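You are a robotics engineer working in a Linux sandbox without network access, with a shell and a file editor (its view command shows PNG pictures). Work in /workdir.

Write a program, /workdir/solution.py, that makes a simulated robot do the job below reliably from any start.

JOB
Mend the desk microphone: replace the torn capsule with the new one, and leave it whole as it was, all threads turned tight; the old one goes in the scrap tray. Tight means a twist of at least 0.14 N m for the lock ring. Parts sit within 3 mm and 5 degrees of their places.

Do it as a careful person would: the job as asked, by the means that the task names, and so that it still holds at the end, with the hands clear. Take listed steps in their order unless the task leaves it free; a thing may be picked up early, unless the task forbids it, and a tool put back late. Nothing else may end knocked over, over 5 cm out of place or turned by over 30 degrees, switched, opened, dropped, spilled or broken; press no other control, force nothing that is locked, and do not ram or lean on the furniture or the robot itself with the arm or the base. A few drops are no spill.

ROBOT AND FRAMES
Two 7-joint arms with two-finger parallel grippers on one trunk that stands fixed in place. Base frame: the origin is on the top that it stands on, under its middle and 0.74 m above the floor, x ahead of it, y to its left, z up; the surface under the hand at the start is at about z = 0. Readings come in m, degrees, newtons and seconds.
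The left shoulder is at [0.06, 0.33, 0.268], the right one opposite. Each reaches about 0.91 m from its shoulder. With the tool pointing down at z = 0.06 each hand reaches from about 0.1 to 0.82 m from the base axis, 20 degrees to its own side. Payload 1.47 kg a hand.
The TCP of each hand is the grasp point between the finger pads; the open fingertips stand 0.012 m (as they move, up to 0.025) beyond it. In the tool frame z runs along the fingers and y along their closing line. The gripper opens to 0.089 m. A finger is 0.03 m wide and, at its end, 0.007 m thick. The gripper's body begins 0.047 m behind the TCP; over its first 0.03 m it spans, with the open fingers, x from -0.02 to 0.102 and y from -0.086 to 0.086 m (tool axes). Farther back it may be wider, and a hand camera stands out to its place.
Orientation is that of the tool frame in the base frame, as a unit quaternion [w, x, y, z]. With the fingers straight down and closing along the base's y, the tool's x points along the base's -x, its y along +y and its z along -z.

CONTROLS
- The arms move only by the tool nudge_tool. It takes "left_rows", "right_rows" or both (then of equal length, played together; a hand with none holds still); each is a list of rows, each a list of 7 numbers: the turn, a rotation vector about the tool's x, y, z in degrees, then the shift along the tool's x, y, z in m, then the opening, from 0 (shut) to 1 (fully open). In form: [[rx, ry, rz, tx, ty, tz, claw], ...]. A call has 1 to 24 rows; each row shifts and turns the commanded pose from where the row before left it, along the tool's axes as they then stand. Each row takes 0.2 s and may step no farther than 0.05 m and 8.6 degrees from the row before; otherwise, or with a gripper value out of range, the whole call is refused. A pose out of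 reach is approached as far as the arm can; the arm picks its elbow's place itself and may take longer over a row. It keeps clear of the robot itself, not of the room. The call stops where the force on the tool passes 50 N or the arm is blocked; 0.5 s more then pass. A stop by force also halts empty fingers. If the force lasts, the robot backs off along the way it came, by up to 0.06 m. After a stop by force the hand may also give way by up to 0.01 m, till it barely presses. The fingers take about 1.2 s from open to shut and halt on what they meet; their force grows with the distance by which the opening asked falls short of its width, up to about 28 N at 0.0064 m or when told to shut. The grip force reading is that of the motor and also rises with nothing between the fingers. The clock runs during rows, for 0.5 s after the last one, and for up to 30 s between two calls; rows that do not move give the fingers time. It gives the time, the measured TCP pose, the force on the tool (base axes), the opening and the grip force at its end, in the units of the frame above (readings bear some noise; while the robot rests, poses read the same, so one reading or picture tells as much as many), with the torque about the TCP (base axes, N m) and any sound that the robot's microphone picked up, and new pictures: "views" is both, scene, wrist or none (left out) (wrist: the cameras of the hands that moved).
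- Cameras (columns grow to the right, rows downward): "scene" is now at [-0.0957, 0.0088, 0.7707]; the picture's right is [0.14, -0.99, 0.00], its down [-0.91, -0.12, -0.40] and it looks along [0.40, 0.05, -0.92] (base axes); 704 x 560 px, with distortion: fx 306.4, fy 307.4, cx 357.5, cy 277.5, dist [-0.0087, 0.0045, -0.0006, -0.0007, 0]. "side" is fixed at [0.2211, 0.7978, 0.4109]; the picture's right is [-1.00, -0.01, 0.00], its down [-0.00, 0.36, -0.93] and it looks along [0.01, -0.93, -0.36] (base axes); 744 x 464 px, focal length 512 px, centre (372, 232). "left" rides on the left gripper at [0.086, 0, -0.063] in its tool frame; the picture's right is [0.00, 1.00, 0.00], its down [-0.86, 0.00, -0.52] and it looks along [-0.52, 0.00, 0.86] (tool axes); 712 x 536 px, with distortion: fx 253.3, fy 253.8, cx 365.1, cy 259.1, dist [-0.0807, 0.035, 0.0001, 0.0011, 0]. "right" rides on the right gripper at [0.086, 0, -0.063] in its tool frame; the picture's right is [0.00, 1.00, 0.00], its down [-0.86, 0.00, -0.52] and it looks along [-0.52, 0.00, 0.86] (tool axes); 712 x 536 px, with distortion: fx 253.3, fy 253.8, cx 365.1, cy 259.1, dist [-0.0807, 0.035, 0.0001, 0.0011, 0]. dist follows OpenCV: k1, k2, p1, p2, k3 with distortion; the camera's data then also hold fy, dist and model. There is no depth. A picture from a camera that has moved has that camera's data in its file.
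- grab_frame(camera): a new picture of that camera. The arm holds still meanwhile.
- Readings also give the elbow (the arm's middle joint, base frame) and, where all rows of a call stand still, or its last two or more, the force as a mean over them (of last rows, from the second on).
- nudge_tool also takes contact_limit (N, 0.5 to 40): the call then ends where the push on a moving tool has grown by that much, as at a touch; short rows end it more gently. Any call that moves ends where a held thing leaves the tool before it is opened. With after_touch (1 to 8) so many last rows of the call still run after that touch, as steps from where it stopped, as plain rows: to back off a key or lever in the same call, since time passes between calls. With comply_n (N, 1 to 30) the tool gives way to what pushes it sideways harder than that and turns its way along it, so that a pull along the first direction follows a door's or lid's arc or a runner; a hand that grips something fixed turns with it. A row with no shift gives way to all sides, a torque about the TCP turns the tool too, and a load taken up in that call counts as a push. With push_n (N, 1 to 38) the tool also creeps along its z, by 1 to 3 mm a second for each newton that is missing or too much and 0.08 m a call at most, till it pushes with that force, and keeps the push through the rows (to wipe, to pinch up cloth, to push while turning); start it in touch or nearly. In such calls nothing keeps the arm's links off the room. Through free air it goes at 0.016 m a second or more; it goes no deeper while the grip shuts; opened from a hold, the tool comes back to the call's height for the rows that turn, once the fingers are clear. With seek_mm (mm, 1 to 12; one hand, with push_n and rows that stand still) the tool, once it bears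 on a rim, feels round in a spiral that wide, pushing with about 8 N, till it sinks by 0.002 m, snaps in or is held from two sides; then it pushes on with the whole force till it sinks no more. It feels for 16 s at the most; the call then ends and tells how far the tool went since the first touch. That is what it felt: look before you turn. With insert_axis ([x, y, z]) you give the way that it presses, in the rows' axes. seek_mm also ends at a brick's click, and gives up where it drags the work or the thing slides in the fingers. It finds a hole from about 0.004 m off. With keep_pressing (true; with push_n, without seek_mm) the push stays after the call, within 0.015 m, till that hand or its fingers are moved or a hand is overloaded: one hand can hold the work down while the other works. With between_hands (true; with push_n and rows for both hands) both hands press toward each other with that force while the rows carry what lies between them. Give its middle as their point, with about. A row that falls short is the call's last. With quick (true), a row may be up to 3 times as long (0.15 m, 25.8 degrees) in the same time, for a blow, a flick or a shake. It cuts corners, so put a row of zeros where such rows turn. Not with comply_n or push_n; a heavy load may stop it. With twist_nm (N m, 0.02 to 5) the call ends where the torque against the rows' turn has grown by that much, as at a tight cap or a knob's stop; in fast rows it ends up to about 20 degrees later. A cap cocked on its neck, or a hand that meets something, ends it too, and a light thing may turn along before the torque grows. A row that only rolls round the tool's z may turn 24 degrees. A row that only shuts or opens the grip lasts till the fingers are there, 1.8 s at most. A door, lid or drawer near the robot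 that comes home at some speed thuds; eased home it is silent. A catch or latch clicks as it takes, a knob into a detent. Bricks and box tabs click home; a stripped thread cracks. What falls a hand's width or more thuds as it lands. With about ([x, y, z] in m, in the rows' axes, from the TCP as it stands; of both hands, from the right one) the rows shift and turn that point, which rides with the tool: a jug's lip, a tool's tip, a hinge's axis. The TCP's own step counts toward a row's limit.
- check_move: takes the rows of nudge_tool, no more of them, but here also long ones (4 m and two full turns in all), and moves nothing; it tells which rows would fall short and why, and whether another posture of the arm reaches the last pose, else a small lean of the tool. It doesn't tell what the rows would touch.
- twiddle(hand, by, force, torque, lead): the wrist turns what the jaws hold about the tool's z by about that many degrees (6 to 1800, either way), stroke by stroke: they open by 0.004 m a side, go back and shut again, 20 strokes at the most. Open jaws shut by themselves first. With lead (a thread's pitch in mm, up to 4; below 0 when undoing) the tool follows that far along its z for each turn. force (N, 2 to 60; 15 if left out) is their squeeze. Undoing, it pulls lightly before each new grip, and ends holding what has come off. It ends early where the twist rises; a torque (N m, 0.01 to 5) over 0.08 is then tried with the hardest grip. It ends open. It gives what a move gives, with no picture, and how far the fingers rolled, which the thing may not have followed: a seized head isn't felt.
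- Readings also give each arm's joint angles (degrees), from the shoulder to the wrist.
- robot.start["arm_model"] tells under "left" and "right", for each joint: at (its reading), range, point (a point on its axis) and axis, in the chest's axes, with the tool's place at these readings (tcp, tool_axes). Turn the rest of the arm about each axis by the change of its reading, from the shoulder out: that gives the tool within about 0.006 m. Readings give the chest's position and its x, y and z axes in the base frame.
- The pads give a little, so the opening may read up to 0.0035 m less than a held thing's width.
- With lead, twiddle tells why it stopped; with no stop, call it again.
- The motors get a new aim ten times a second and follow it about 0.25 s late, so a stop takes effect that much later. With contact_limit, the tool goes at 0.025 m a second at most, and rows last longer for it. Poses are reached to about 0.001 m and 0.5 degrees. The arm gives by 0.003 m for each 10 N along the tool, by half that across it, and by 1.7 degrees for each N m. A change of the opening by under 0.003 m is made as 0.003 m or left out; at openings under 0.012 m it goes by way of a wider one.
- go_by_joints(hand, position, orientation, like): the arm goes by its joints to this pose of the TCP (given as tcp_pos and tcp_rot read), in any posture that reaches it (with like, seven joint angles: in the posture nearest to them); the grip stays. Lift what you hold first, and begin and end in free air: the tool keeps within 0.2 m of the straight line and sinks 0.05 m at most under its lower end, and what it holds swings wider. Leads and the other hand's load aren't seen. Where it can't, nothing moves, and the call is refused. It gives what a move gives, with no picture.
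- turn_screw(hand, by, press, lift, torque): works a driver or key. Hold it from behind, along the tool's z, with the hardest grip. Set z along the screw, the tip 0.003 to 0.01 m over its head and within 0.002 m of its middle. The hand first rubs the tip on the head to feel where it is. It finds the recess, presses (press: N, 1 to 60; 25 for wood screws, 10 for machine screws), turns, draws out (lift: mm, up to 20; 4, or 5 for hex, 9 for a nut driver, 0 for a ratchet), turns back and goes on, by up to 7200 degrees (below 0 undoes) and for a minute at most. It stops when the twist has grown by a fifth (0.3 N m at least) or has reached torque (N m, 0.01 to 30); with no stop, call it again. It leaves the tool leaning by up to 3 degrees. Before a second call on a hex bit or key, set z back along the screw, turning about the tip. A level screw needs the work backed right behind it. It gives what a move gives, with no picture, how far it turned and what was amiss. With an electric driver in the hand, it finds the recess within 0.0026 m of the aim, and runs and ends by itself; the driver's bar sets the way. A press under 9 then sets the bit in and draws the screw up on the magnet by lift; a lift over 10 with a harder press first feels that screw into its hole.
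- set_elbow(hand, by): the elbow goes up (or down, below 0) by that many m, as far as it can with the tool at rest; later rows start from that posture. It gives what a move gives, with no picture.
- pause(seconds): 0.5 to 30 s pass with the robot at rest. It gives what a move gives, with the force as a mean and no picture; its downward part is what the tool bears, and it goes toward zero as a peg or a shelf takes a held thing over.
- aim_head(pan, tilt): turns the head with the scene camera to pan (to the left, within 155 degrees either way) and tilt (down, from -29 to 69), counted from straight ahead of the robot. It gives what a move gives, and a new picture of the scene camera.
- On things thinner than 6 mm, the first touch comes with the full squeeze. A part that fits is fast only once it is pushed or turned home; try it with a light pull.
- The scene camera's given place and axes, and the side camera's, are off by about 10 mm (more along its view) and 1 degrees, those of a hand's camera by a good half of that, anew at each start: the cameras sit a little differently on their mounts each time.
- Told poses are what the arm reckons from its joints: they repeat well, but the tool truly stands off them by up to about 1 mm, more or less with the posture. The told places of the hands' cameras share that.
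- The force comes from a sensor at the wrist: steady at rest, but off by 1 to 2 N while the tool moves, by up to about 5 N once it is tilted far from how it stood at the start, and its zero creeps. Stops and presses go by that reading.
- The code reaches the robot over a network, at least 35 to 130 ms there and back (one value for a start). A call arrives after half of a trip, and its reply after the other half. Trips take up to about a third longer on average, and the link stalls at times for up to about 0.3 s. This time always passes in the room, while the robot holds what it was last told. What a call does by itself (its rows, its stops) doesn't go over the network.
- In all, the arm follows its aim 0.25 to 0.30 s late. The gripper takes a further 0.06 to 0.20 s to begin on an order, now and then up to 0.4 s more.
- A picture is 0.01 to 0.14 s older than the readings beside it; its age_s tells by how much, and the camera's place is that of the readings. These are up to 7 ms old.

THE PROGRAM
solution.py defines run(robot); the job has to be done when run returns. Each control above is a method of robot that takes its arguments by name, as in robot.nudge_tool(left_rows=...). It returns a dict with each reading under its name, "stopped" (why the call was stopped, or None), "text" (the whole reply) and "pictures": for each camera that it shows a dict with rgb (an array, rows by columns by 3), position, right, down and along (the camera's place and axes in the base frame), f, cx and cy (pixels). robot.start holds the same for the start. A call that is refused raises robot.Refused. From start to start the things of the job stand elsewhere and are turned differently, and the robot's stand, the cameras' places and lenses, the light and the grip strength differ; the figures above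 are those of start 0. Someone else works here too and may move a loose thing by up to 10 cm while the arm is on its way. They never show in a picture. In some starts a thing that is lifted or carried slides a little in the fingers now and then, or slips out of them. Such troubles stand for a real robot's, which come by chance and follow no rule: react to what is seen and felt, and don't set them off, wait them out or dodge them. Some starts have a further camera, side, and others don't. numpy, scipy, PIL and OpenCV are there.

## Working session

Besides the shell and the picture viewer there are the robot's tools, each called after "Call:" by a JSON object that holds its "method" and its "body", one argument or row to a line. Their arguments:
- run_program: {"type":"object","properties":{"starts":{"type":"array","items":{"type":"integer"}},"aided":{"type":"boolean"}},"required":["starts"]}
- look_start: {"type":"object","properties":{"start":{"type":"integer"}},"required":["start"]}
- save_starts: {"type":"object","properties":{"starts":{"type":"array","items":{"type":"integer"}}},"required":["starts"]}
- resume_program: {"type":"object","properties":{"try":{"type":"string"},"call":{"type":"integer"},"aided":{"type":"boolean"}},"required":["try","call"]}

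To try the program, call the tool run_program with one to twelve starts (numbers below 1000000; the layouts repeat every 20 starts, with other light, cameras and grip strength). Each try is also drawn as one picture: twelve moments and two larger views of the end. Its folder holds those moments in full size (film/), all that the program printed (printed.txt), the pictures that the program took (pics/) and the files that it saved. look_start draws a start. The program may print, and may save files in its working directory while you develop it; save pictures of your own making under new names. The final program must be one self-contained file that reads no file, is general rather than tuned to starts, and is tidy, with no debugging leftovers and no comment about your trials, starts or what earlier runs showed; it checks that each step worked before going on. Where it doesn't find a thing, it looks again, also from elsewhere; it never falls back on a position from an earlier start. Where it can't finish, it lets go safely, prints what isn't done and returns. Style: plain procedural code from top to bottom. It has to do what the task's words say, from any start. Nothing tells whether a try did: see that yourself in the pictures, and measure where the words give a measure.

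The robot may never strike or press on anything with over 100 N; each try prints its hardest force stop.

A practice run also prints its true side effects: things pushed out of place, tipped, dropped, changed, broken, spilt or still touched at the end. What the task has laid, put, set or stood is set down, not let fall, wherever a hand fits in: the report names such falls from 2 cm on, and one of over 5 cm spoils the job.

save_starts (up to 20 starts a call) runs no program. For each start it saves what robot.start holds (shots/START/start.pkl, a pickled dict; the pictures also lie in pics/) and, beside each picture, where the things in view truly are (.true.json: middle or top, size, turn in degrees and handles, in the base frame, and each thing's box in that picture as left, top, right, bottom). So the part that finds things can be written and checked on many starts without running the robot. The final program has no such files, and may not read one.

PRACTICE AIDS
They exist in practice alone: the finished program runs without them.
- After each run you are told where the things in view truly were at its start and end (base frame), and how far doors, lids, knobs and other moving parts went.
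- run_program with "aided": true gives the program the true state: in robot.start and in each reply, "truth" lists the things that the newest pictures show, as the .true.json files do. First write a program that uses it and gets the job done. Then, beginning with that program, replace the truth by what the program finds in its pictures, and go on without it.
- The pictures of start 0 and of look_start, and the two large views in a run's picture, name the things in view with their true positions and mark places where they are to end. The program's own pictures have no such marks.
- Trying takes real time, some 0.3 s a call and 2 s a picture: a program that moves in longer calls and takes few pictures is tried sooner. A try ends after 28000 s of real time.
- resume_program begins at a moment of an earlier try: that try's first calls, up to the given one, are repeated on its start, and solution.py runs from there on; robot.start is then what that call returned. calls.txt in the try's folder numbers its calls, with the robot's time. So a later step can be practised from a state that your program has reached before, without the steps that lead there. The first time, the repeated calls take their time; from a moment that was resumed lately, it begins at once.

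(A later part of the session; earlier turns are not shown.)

```bash
cd /workdir && wc -l main.py && sed -n 1,420p main.py
```

```text
1264 main.py
"""Mend the desk microphone: take it apart, scrap the torn capsule, fit the new one, close it again."""
from contextlib import suppress

import cv2
import numpy as np
from scipy.optimize import least_squares
from scipy.spatial.transform import Rotation

RING, GRILLE, SCREEN = 'lock ring', 'mesh grille', 'pop screen'
NEW, TORN = 'new capsule', 'torn capsule'
MIC, BLADE, TRAY, LEAFLET = 'microphone body', 'contact blade', 'scrap tray', 'microphone leaflet'

# Sizes in m. hold: the TCP over the part's foot in a grip from above. seat: the foot's height on the
# microphone. waist: how far from its foot a part that lies on its side is taken; its pos is that point.
PARTS = {
    RING: dict(width=0.057, height=0.016, hold=0.030, seat=0.077, waist=0.008),
    GRILLE: dict(width=0.044, height=0.066, hold=0.044, seat=0.086, waist=0.033),
    SCREEN: dict(width=0.037, height=0.050, hold=0.036, seat=0.092, waist=0.025),
    NEW: dict(width=0.028, height=0.038, hold=0.037, seat=0.098, waist=0.024),
    TORN: dict(width=0.028, height=0.038, hold=0.037, seat=0.098, waist=0.024),
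}
CAPSULES = (NEW, TORN)
CAPSULE_THICKNESS = 0.012
TRAY_SIZE, TRAY_FLOOR = np.array([0.12, 0.09, 0.025]), 0.003
PITCH = 0.001
THREAD_LENGTH = 0.003
TIGHT = 0.21                        # N m, half as much again as the job asks for
FULL_OPENING = 0.089
HOVER = 0.215                       # TCP height at which a held part clears the whole microphone
HIGH = 0.3                          # TCP height for a wide look
CLOSE = 0.175                       # TCP height for a close look at the capsule's seat
LEAN_TO_TAKE, LEAN_TO_STAND = -55, 35   # a quarter turn between them stands a lying part up
UP = np.array([0.0, 0.0, 1.0])
WORK_MIDDLE, WORK_REACH = np.array([0.28, 0, 0]), np.array([0.38, 0.55])    # where things are looked for
SIDE = {'right': 1, 'left': -1}
READY = np.array([25.0, -15, 0, 64, 0, 131, 0])     # joint angles: the hand high up, the table in plain view
IDLE = np.array([70.0, -10, 0, 45, 0, 70, 0])       # joint angles: out of the other arm's way

bot = {}        # the robot, its last readings, the hand at work and what that holds
things = {}     # what is on the table: name -> pos (z = 0), yaw and, for the parts, lying
stack = []      # the parts that are on the microphone, the innermost first


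class Trouble(Exception):
    """A step did not work out."""


def lost(name, why):
    """The trouble that a thing is not where it was taken to be; it will be searched for."""
    things[name]['lost'] = True
    return Trouble(why)


# ---------------------------------------------------------------- geometry

def heading(yaw):
    return np.array([np.cos(np.radians(yaw)), np.sin(np.radians(yaw)), 0.0])


def bearing(vector):
    return np.degrees(np.arctan2(vector[1], vector[0]))


def tool(yaw, lean=0):
    """Fingers down, the hand camera looking along yaw; a lean above 0 puts the camera underneath."""
    return Rotation.from_euler('ZY', [yaw, -lean], degrees=True).as_matrix() @ np.diag([-1.0, 1.0, -1.0])


def yaw_of(R):
    return bearing(np.cross(R[:, 1], UP))


def at_height(p, z):
    return np.array([p[0], p[1], z])


def fingertip(opening):
    """How far the fingertips stand beyond the TCP."""
    return np.sqrt(0.055 ** 2 - (opening / 2 - 0.009) ** 2) - 0.030


def other(hand):
    return 'left' if hand == 'right' else 'right'


def shoulder(hand):
    return at_height(bot['arms'][hand]['point'][0], 0)


def chain(hand, q):
    """Points on the joints' axes, those axes, and the tool's pose, for the joint angles q."""
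    arm = bot['arms'][hand]
    turns = Rotation.from_rotvec(arm['axis'] * (q - arm['at'])[:, None], degrees=True).as_matrix()
    R, shift, points, axes = np.eye(3), np.zeros(3), [], []
    for turn, axis, point in zip(turns, arm['axis'], arm['point']):
        points.append(R @ point + shift)
        axes.append(R @ axis)
        shift = shift + R @ (point - turn @ point)
        R = R @ turn
    return np.array(points), np.array(axes), R @ arm['tcp'] + shift, R @ arm['tool_axes'].T


def posture(hand, p, R, q=None):
    """Joint angles for a tool pose, near q or else with the elbow up; None if out of reach."""
    if q is None:
        way = bearing(p - shoulder(hand))
        roll = (way - yaw_of(R)) % 360 - 180
        q = np.array([SIDE[hand] * way, 0, 0, 120, 0, 60, SIDE[hand] * roll])
    low, high = bot['arms'][hand]['range'].T
    willing = np.array([1, 1, 0.03, 1, 1, 1, 1])
    for _ in range(20):
        points, axes, p_now, R_now = chain(hand, q)
        error = np.r_[p - p_now, 0.2 * Rotation.from_matrix(R @ R_now.T).as_rotvec()]
        if np.linalg.norm(error) < 0.0005:
            return q
        J = np.vstack([np.cross(axes, p_now - points).T, 0.2 * axes.T]) * willing
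        step = willing * np.degrees(J.T @ np.linalg.solve(J @ J.T + 1e-4 * np.eye(6), error))
        q = np.clip(q + step / max(1, np.abs(step).max() / 30), low + 3, high - 3)
    return None


# ---------------------------------------------------------------- what is in the way

def shoulder_posts(hand, turn):
    """An arm's column and the housing on its inner side, with the margin that the robot keeps from itself."""
    base = shoulder(hand)
    bulge = base + 0.07 * heading(SIDE[hand] * (turn + 90))
    return [(*base[:2], 0.08, 0, 0.35), (*bulge[:2], 0.07, 0.19, 0.37)]


def thing_posts(name):
    """A thing as upright cylinders: x, y, radius, bottom, top."""
    thing = things[name]
    pos = thing['pos']
    if name == MIC:
        return [(*pos[:2], 0.066, 0, 0.02), (*pos[:2], 0.029, 0, 0.152)]
    along, across = heading(thing['yaw']), heading(thing['yaw'] + 90)
    if name == TRAY:
        return [(*(pos + a * along + b * across)[:2], 0.028, 0, 0.025)
                for a in (-0.04, 0, 0.04) for b in (-0.025, 0.025)]
    if name == LEAFLET:
        return [(*(pos + a * along + b * across)[:2], 0.03, 0, min(0.27, 1.73 * b + 0.03))
                for a in np.linspace(-0.19, 0.19, 11) for b in (0.025, 0.06, 0.095, 0.13, 0.165)]
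    part = PARTS[name]
    if thing['lying']:
        return [(*pos[:2], np.hypot(part['width'] / 2, part['waist']), 0, part['width'])]
    return [(*pos[:2], part['width'] / 2, 0, part['height'])]


def posts(hand, but=None):
    """All that a hand has to keep clear of: the mast, the resting arm and the things on the table."""
    found = [(0, 0, 0.04, 0, 0.12), (-0.025, 0, 0.035, 0, 0.2), (-0.05, 0, 0.035, 0, 0.35), (-0.09, 0, 0.05, 0, 0.9)]
    found += shoulder_posts(other(hand), IDLE[0])
    for name in things:
        if name != but:
            found += thing_posts(name)
    return found


def clearance(hand, q, obstacles, opening, load=False):
    """The least gap between the obstacles and the hand, the wrist and the forearm."""
    points, _, p, R = chain(hand, q)
    finger, knuckle = opening / 2 + 0.004, opening / 2 + 0.024
    balls = [(x, s * y, z, r) for s in (-1, 1) for x, y, z, r in (
        (0.007, finger, 0.006, 0.01), (-0.007, finger, 0.006, 0.01), (0, knuckle, -0.03, 0.018),
        (0, 0.025, -0.085, 0.038))]
    balls += [(0.08, 0, -0.07, 0.022), (0.05, 0, -0.11, 0.02), (0, 0, -0.14, 0.042), (0, 0, -0.19, 0.045),
              (0, 0, -0.25, 0.047)]
    if load:
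        balls.append((0, 0, 0.018, 0.03))
    balls = np.array(balls)
    forearm = points[5] + np.outer([0, 0.25, 0.5], points[3] - points[5])
    centres = np.vstack([p + balls[:, :3] @ R.T, forearm])
    radii = np.r_[balls[:, 3], 0.065, 0.055, 0.055]
    post = np.array(obstacles + shoulder_posts(hand, q[0]))
    aside = np.linalg.norm(centres[:, None, :2] - post[:, :2], axis=2) - post[:, 2]
    beyond = np.maximum(post[:, 3] - centres[:, 2:], centres[:, 2:] - post[:, 4])
    gap = np.hypot(np.maximum(aside, 0), np.maximum(beyond, 0)) + np.minimum(np.maximum(aside, beyond), 0)
    walls = np.minimum(0.66 - centres[:, 0], 0.62 - np.abs(centres[:, 1]))
    return (np.minimum(gap.min(axis=1), walls) - radii).min()


def ease(hand, p, R, top, but=None, opening=0.07):
    """How freely a hand comes straight down from top to a pose: up to 0.03, below 0 if it can't.

    A pose that the arm has failed to reach before counts as barely possible.
    """
    obstacles = posts(hand, but)
    low, high = bot['arms'][hand]['range'].T
    failed = any(who == hand and np.linalg.norm((p - p_bad)[:2]) < 0.02 and np.trace(R.T @ R_bad) > 2.9
                 for who, p_bad, R_bad in bot['failed'])
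    q, worst = None, 0.002 if failed else 0.03
    for z in np.linspace(top, p[2], 3):
        q = posture(hand, at_height(p, z), R, q)
        if q is None:
            return -1
        slack = min((q - low).min(), (high - q).min(), abs(q[5]) - 6, q[3] - 30)
        worst = min(worst, clearance(hand, q, obstacles, opening), 0.002 * (slack - 3))
        if worst < 0:
            break
    return worst


def easiest(options, rate, enough=0.018, least=0.0):
    """The first option that is rated enough, else the best that can be done at all, else None."""
    best, best_rating = None, least
    for option in options:
        rating = rate(option)
        if rating >= enough:
            return option
        if rating > best_rating:
            best, best_rating = option, rating
    return best


def yaws_for(hand, p, step=30):
    """Yaws of a hand over p, those first that leave its wrist the most play."""
    middle = bearing(p - shoulder(hand)) + 180
    return [middle + turn for turn in sorted(range(-150, 151, step), key=abs)]


def bare_spots(hand, near, but=None):
    """Places on the table with room around them, in the hand's good reach, the nearest first."""
    spots = np.array([(x, y, 0) for x in np.arange(0.08, 0.56, 0.03) for y in np.arange(-0.27, 0.28, 0.03)])
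    post = np.array([post for post in posts(hand, but) + shoulder_posts(hand, 0) if post[3] < 0.1])
    room = (np.linalg.norm(spots[:, None, :2] - post[:, :2], axis=2) - post[:, 2]).min(axis=1)
    reach = np.linalg.norm(spots - shoulder(hand), axis=1)
    room = np.minimum(room, np.linalg.norm(spots - shoulder(other(hand)), axis=1) - 0.15)
    cost = np.linalg.norm(spots - near, axis=1) + 10 * np.maximum(0, 0.07 - room) + np.maximum(0, 0.2 - spots[:, 0])
    return [spots[i] for i in np.argsort(cost) if room[i] > 0.045 and 0.26 < reach[i] < 0.62]


# ---------------------------------------------------------------- moving

def reading(name):
    return np.array(bot['reply'][bot['hand'] + '_' + name], float)


def pose():
    w, x, y, z = reading('tcp_rot')
    return reading('tcp_pos'), Rotation.from_quat([x, y, z, w]).as_matrix()


def act(control, **arguments):
    """Call a control, keep its readings, and notice when the held part is gone."""
    bot['reply'] = getattr(bot['robot'], control)(**arguments)
    bot['snapped'] |= 'snap' in bot['reply']['text'].partition('heard:')[2]
    held = bot['held']
    if held and reading('opening') < 0.004:
        bot['held'] = None
        things[held['name']] = dict(pos=at_height(pose()[0], 0), yaw=0, lying=False)
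        raise lost(held['name'], 'the %s slipped out of the fingers' % held['name'])
    return bot['reply']


def nudge(rows, **options):
    """Play rows (turn and shift) with the present grip; tells why they were stopped, if they were."""
    rows = [[*map(float, row), bot['claw'][bot['hand']]] for row in rows]
    for first in range(0, len(rows), 24):
        stopped = act('nudge_tool', **{bot['hand'] + '_rows': rows[first:first + 24]}, **options)['stopped']
        if stopped:
            return stopped
    return None


def stay(rows, **options):
    return nudge([[0] * 6] * rows, **options)


def held_up(p, R):
    """The trouble that the arm did not get to a pose; other poses will be preferred from now on."""
    bot['failed'].append((bot['hand'], p, R))
    return Trouble('the %s arm was held up on its way' % bot['hand'])


def move(p, R=None, step=0.04, **options):
    """Go straight to a pose. With a contact limit, tells whether a touch ended the move."""
    p0, R0 = pose()
    R = R0 if R is None else R
    turn = Rotation.from_matrix(R0.T @ R).as_rotvec(degrees=True)
    count = int(max(np.linalg.norm(p - p0) / step, np.linalg.norm(turn) / 8)) + 1
    turned = R0 @ Rotation.from_rotvec(np.outer(np.arange(count), turn) / count, degrees=True).as_matrix()
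    stopped = nudge([[*turn / count, *R_row.T @ (p - p0) / count] for R_row in turned], **options)
    if stopped and options:
        return True
    if stopped or np.linalg.norm(pose()[0] - p) > 0.006:
        raise held_up(p, R)
    return False


def rise(z):
    p = pose()[0]
    if p[2] < z - 0.005:
        move(at_height(p, z))


def roll(degrees, lead=0.0, step=20, **options):
    count = int(np.ceil(abs(degrees) / step))
    return nudge([[0, 0, degrees / count, 0, 0, lead * degrees / 360 / count]] * count, **options)


def jaws(opening, **options):
    """Open or shut the fingers; gives the opening that they come to."""
    bot['claw'][bot['hand']] = float(min(1.0, opening / FULL_OPENING))
    stay(1, **options)
    return float(reading('opening'))


def swing(q):
    """Go by the joints to the posture q. Tells whether the arm found a way."""
    p, R = chain(bot['hand'], q)[2:]
    x, y, z, w = Rotation.from_matrix(R).as_quat()
    try:
        act('go_by_joints', hand=bot['hand'], position=p.tolist(), orientation=[w, x, y, z], like=q.tolist())
    except bot['robot'].Refused:
        return False
    return np.linalg.norm(pose()[0] - p) < 0.01


def routes(hand, q, p, R, near):
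    """Ways from the posture q to a pose, as a height to rise to and the postures to pass; low ones first."""
    p0, R0 = chain(hand, q)[2:]
    goal = posture(hand, p, R, near)
    if goal is None:
        return
    for height in (0, 0.14, HOVER, 0.3):
        first = posture(hand, at_height(p0, max(p0[2], height)), R0, q)
        last = posture(hand, at_height(p, max(p[2], height)), R, goal)
        if first is None or last is None:
            continue
        yield height, [first, last]
        middle = (first + last) / 2
        p_mid, R_mid = chain(hand, middle)[2:]
        inward = heading(bearing(shoulder(hand) - p_mid))
        for shift in (0.05 * UP, 0.1 * inward, 0.1 * inward + 0.08 * UP, 0.2 * inward, -0.08 * inward):
            by_way = posture(hand, p_mid + shift, R_mid, middle)
            if by_way is not None:
                yield height, [first, by_way, last]


def travel(p, R, near=None):
    """Take the hand through free air to a pose, by a route that keeps clear of everything."""
    hand = bot['hand']
    obstacles, opening = posts(hand) + [(0, 0, 2, -1, 0)], float(reading('opening'))

    def gap(route):
        stops = route[1]
        return min(clearance(hand, a + (b - a) * part, obstacles, opening, bot['held'])
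                   for a, b in zip(stops, stops[1:]) for part in np.linspace(0, 1, 13))

    q = reading('joint angles')
    least = min(0, clearance(hand, q, obstacles, opening, bot['held'])) - 0.004
    route = easiest(routes(hand, q, p, R, near), gap, enough=0.014, least=least)
    if route is None:
        raise held_up(p, R)
    rise(route[0])
    if not all(swing(q) for q in route[1][1:]):
        raise held_up(p, R)
    if route[0] > p[2]:
        move(p, R)


def rest(hand, q=READY):
    """Raise an arm over its own shoulder."""
    bot['hand'] = hand
    if pose()[0][2] < 0.55:
        travel(*chain(hand, READY)[2:], READY)
    if np.abs(reading('joint angles') - q).max() > 10 and not swing(q):
        raise Trouble('the %s arm cannot be raised' % hand)


def take_over(hand):
    """Put a hand to work; the other one rests with its shoulder housing turned away from the table."""
    if bot['working'] != hand:
        rest(other(hand))
        rest(hand)
        rest(other(hand), IDLE)
    bot['hand'] = bot['working'] = hand


def use(hand):
    take_over(hand)
    if hand not in bot['mounts']:
        calibrate()


# ---------------------------------------------------------------- seeing

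def cylinder(radius, bottom, top, count=40):
    return np.array([radius * heading(yaw) + z * UP for yaw in np.arange(count) * 360 / count for z in (bottom, top)])


def box(x, y, z):
    return np.array([(a, b, c) for a in x for b in y for c in z])


def shapes():
    """Each thing, upright and along x, as convex solids with their looks; earlier solids hide later ones."""
    half = CAPSULE_THICKNESS / 2
    disc = cylinder(0.014, -half, half, 24)[:, [0, 2, 1]] + 0.024 * UP
    block = box((-0.01, 0.01), (-half, half), (0, 0.0105))
    sheet = np.vstack([box((-0.21, 0.21), (0,), (0,)), box((-0.21, 0.21), (0.153,), (0.265,))])
    return {MIC: [(None, cylinder(0.031, 0.02, 0.152, 12)), ('dark', cylinder(0.0657, 0, 0.009, 90))],
            TRAY: [('red', box(*np.outer(TRAY_SIZE[:2] / 2, (-1, 1)), (0, TRAY_SIZE[2])))],
            LEAFLET: [('pale', sheet)],
            RING: [('dark', cylinder(0.0285, 0, 0.016))],
            GRILLE: [('mesh', cylinder(0.0205, 0.061, 0.063)), ('mesh', cylinder(0.022, 0, 0.058))],
            SCREEN: [('orange', cylinder(0.0185, 0.002, 0.05))],
            NEW: [('pale', block[block[:, 1] > 0] * [1, 0.99, 1]), ('gold', disc)],
            TORN: [('olive', disc), ('olive', block)],
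            BLADE: [('gold', box((-0.005, 0.005), (-0.0015, 0.0015), (0, 0.008)))]}


SHAPES = shapes()
CLEAR_ENOUGH = {MIC: 0.18, TRAY: 0.25, LEAFLET: 0.25, RING: 0.15, GRILLE: 0.1, SCREEN: 0.25, NEW: 0.2, TORN: 0.2}


def solids(name, thing):
    """The solids of a thing where it stands or lies."""
    turn = Rotation.from_euler('z', thing['yaw'] or 0, degrees=True).as_matrix()
```

```bash
cd /workdir && cat dev/wrap.py
```

```text
"""Development wrapper: logs calls, and can replace main's vision by the truth."""
import contextlib, sys, pickle, os, traceback, time, numpy as np
sys.path.insert(0, '/workdir')
import main as m
np.set_printoptions(precision=4, suppress=True, linewidth=200)
SAVE = True
class Proxy:
    def __init__(s, robot):
        s.robot = robot; s.start = robot.start; s.Refused = robot.Refused; s.n = 0; s.truth = {}; s.tag = ''
    def __getattr__(s, name):
        def f(**k):
            fr = [x.name for x in traceback.extract_stack()[:-1] if x.filename.endswith('main.py') and x.name not in ('act', 'nudge', 'run', 'stay')]
            try:
                r = getattr(s.robot, name)(**k)
            except s.robot.Refused as e:
                s.n += 1; print(s.n, 'REFUSED', name, '>'.join(fr), str(e)[:200], 'from', m.reading('joint angles'), 'to', np.round(k.get('like', 0), 1)); raise
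            s.n += 1
            h = k.get('hand') or ('left' if 'left_rows' in k else 'right' if 'right_rows' in k else m.bot['hand'])
            o = {a: b for a, b in k.items() if a not in ('left_rows', 'right_rows', 'hand', 'position', 'orientation', 'like')}
            if h + '_tcp_pos' in r:
                snd = [l for l in r['text'].split('\n') if 'heard' in l]
                w, x, y, z = r[h + '_tcp_rot']; R = m.Rotation.from_quat([x, y, z, w]).as_matrix()
                print(f"{s.n} [{r['clock']:.0f}] {h[0]} {'>'.join(fr[-4:])} {' '.join(f'{a}={b}' for a, b in o.items())} p={np.array(r[h+'_tcp_pos'])} y={m.yaw_of(R):.0f} F={r[h+'_contact_force']} Tz={r[h+'_wrist_torque'][2]} op={r[h+'_opening']}",
                      ('STOP ' + r['stopped'].split('): ')[-1][:60]) if r['stopped'] else '', *snd, 'SHORT' if 'short' in r['text'] else '')
            if 'truth' in r and r.get('pictures'):
                s.truth = {t['name']: {'centre': t.get('top'), 'tilt': 0, 'foot_top_z': 0, **t} for t in r['truth']}
            if SAVE and r.get('pictures'):
                for cam, pic in r['pictures'].items():
                    meta = dict(cam=cam, call=s.n, where=fr, truth=r.get('truth'), stack=list(m.stack), held=m.bot['held'], things={a: dict(b) for a, b in m.things.items()},
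                                reply={a: b for a, b in {**m.bot['reply'], **r}.items() if a not in ('pictures', 'truth')}, pic={a: b for a, b in pic.items() if a != 'rgb'}, tag=s.tag, mounts=dict(m.bot['mounts']), fitter=m.bot.get('fitter'))
                    pickle.dump(meta, open(f'meta_{s.n + 1:03d}_{cam}.pkl', 'wb'))
            return r
        return f

def from_truth(name, t):
    c = m.at_height(t['centre'], 0)
    if name == m.LEAFLET:
        return dict(pos=c - m.heading(t['yaw'] + 90) * t['size'][1] / 2, yaw=t['yaw'])
    if name in (m.MIC, m.TRAY):
        return dict(pos=c, yaw=t['yaw'])
    if 45 < t['tilt'] < 135:
        u = t['yaw'] - 90
        return dict(pos=c + (m.PARTS[name]['waist'] - m.PARTS[name]['height'] / 2) * m.heading(u), yaw=u, lying=True)
    return dict(pos=c, yaw=t['yaw'], lying=False)
def show(name):
    t = m.bot['robot'].truth.get(name)
    print('    TRUTH', name, t and (t['centre'], 'yaw', t['yaw'], 'tilt', t['tilt'], t['foot_top_z']))
def t_look_round():
    m.act('aim_head', pan=0, tilt=66)
    T = m.bot['robot'].truth
    import layouts
    L = min((layouts.truth(i) for i in range(20)), key=lambda L: np.linalg.norm(np.array(L[m.MIC]['centre']) - T[m.MIC]['centre']))
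    T = {**L, **T}
    for n in (m.MIC, m.TRAY, m.LEAFLET, m.NEW):
        show(n); m.things[n] = from_truth(n, T[n])
def t_measure(name):
    m.bot['robot'].tag = name
    m.bot['robot'].grab_frame(camera=m.bot['hand']); show(name)
    if m.bot['held']:
        t = m.bot['robot'].truth.get(m.bot['held']['name']); p, R = m.pose()
        if t: print('    HELD', t['name'], 'centre in tool', 1000 * R.T @ (t['centre'] - p), 'tilt', t['tilt'], 'yaw-hand', round(t['yaw'] - m.yaw_of(R)))
    if name not in m.bot['robot'].truth:
        raise m.lost(name, 'not seen')
    new = from_truth(name, m.bot['robot'].truth[name])
    if name == m.MIC or name in (m.RING, m.GRILLE, m.SCREEN) and not new['lying']: new['yaw'] = m.things[name]['yaw']
    elif name in m.CAPSULES and not new['lying']: new['yaw'] += 180 * round((m.things[name]['yaw'] - new['yaw']) / 180)
    m.things[name] = new
def t_measure_blade():
    m.bot['robot'].tag = 'blade'
    m.bot['robot'].grab_frame(camera=m.bot['hand']); show(m.MIC)
    m.things[m.MIC]['yaw'] = m.bot['robot'].truth[m.MIC]['yaw'] + (np.random.choice([-5, 5]) if m.TORN in m.stack else 0)
def t_search(name):
    m.bot['robot'].tag = 'search ' + name
    m.bot['robot'].grab_frame(camera=m.bot['hand']); show(name)
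    for h in (m.bot['hand'], m.other(m.bot['hand'])): m.rest(h)
    m.bot['working'] = None
    m.bot['robot'].grab_frame(camera='scene'); show(name)
    t = m.bot['robot'].truth.get(name)
    if name in m.stack: m.stack.remove(name)
    if name in m.PARTS and (t is None or t['foot_top_z'][0] > 0.05): m.stack.append(name); del m.things[name]
    else: m.things[name] = from_truth(name, t)
    m.use(m.bot['fitter'])
def t_calibrate():
    hand = m.bot['hand']; m.bot['mounts'][hand] = 0
    middle = m.yaws_for(hand, m.things[m.MIC]['pos'])[0]
    for turn, height in ((-120, .3), (-120, m.HOVER), (0, m.HOVER), (0, .3), (120, .3), (120, m.HOVER)):
        m.fly_over(m.things[m.MIC]['pos'], height, [middle + turn + d for d in (0, -25, 25, -50, 50)]); t_measure(m.MIC)
def pull_capsule():
    m.things[m.MIC]['yaw'] = m.yaw_of(m.pose()[1])
    for limit in (7, 11, 15, 18, 21):
        if not m.nudge([[0, 0, 0, 0, 0, -0.001]] * 16, contact_limit=limit): print('PULL below', limit); return
    raise m.Trouble('the capsule does not come off')
def seen(name, t):
    T = m.bot['robot'].truth.get(name)
    if t is None or T is None:
        print('    SEEN' if t else 'UNSEEN', name, t and (t['pos'], round(float(t['yaw'])), t['lying'], round(float(t.get('score', 0)), 2)), 'truth', T and (T['centre'], T['tilt'])); return
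    g = from_truth(name, T); per = 180 if name in (m.TRAY, m.MIC) or name in m.CAPSULES and not g.get('lying') else 360
    e = 1000 * (t['pos'] - g['pos'])[:2]; dy = 0 if m.is_round(name, t) else (t['yaw'] - g['yaw'] + per / 2) % per - per / 2
    bad = g.get('lying', False) != t['lying'] or abs(dy) > 12 or np.linalg.norm(e) > (5 if m.bot['hand'] in m.bot['mounts'] and m.bot['working'] else 50)
    print('MISSEEN' if bad else '    SEEN', name, 'err %.1f %.1f yaw %.1f' % (*e, dy), 'lying' * t['lying'], 'score %.2f' % t.get('score', 0), 'truth', T['centre'], 'tilt', T['tilt'])
    if m.bot['held']:
        t = m.bot['robot'].truth.get(m.bot['held']['name']); p, R = m.pose()
        if t: print('    HELD', t['name'], 'centre in tool', (1000 * R.T @ (t['centre'] - p)).round(1), 'tilt', t['tilt'], 'yaw-hand', round(t['yaw'] - m.yaw_of(R)))
def watch():
    find, blade = m.find, m.measure_blade
    def w_find(view, name, *a):
        t = find(view, name, *a); seen(name, t); return t
    def w_blade():
        before = m.things[m.MIC]['yaw']; blade(); T = m.bot['robot'].truth.get(m.MIC)
        if T: print('    SEEN blade err %.1f' % ((m.things[m.MIC]['yaw'] - T['yaw'] + 90) % 180 - 90), 'before', before and round((before - T['yaw'] + 90) % 180 - 90, 1))
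    m.find, m.measure_blade = w_find, w_blade
def aided(*names):
    for n in names: setattr(m, n, globals()['t_' + n])
def run(robot, log='log.txt'):
    t0 = time.process_time()
    P = Proxy(robot); out = sys.stdout
    with open(log, 'w', buffering=1) as f, contextlib.redirect_stdout(f):
        try:
            m.run(P)
        except Exception:
            traceback.print_exc(file=sys.stdout)
        print('END calls', P.n, 'clock %.0f' % m.bot['reply']['clock'], 'cpu %.0f' % (time.process_time() - t0))
    L = [l.rstrip()[:150] for l in open(log) if l.strip() and not l[0].isdigit() and not l.startswith(('    TRUTH', '    HELD', '    SEEN', 'PULL'))]
    print('\n'.join(L[-6:]))
def restore(robot, run, call):
    """Set main's state as it was at the last picture before this call of an earlier try."""
    import glob
    f = max((f for f in glob.glob(f'/workdir/runs/{run}/meta_*.pkl') if int(f.split('_')[-2]) <= call + 1), key=lambda f: int(f.split('_')[-2]))
    d = pickle.load(open(f, 'rb')); start = pickle.load(open('/workdir/shots/0/start.pkl', 'rb')); P = Proxy(robot); P.n = call
    m.bot.update(robot=P, reply=robot.start, arms={}, mounts=dict(d.get('mounts', {})), claw=dict.fromkeys(m.SIDE, 1.0), working=d['cam'], hand=d['cam'], fitter=d.get('fitter', d['cam']), held=d['held'], snapped=False, failed=[])
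    m.things.clear(); m.things.update(d['things']); m.stack[:] = d['stack']
    for hand in m.SIDE:
        arm = m.bot['arms'][hand] = {key: np.array(value, float) for key, value in start['arm_model'][hand].items()}
        arm['point'] += start['chest position']; arm['tcp'] += start['chest position']
        m.bot['claw'][hand] = robot.start[hand + '_opening'] / .089 if robot.start[hand + '_grip_force'] < 8 else 0
    return P
```

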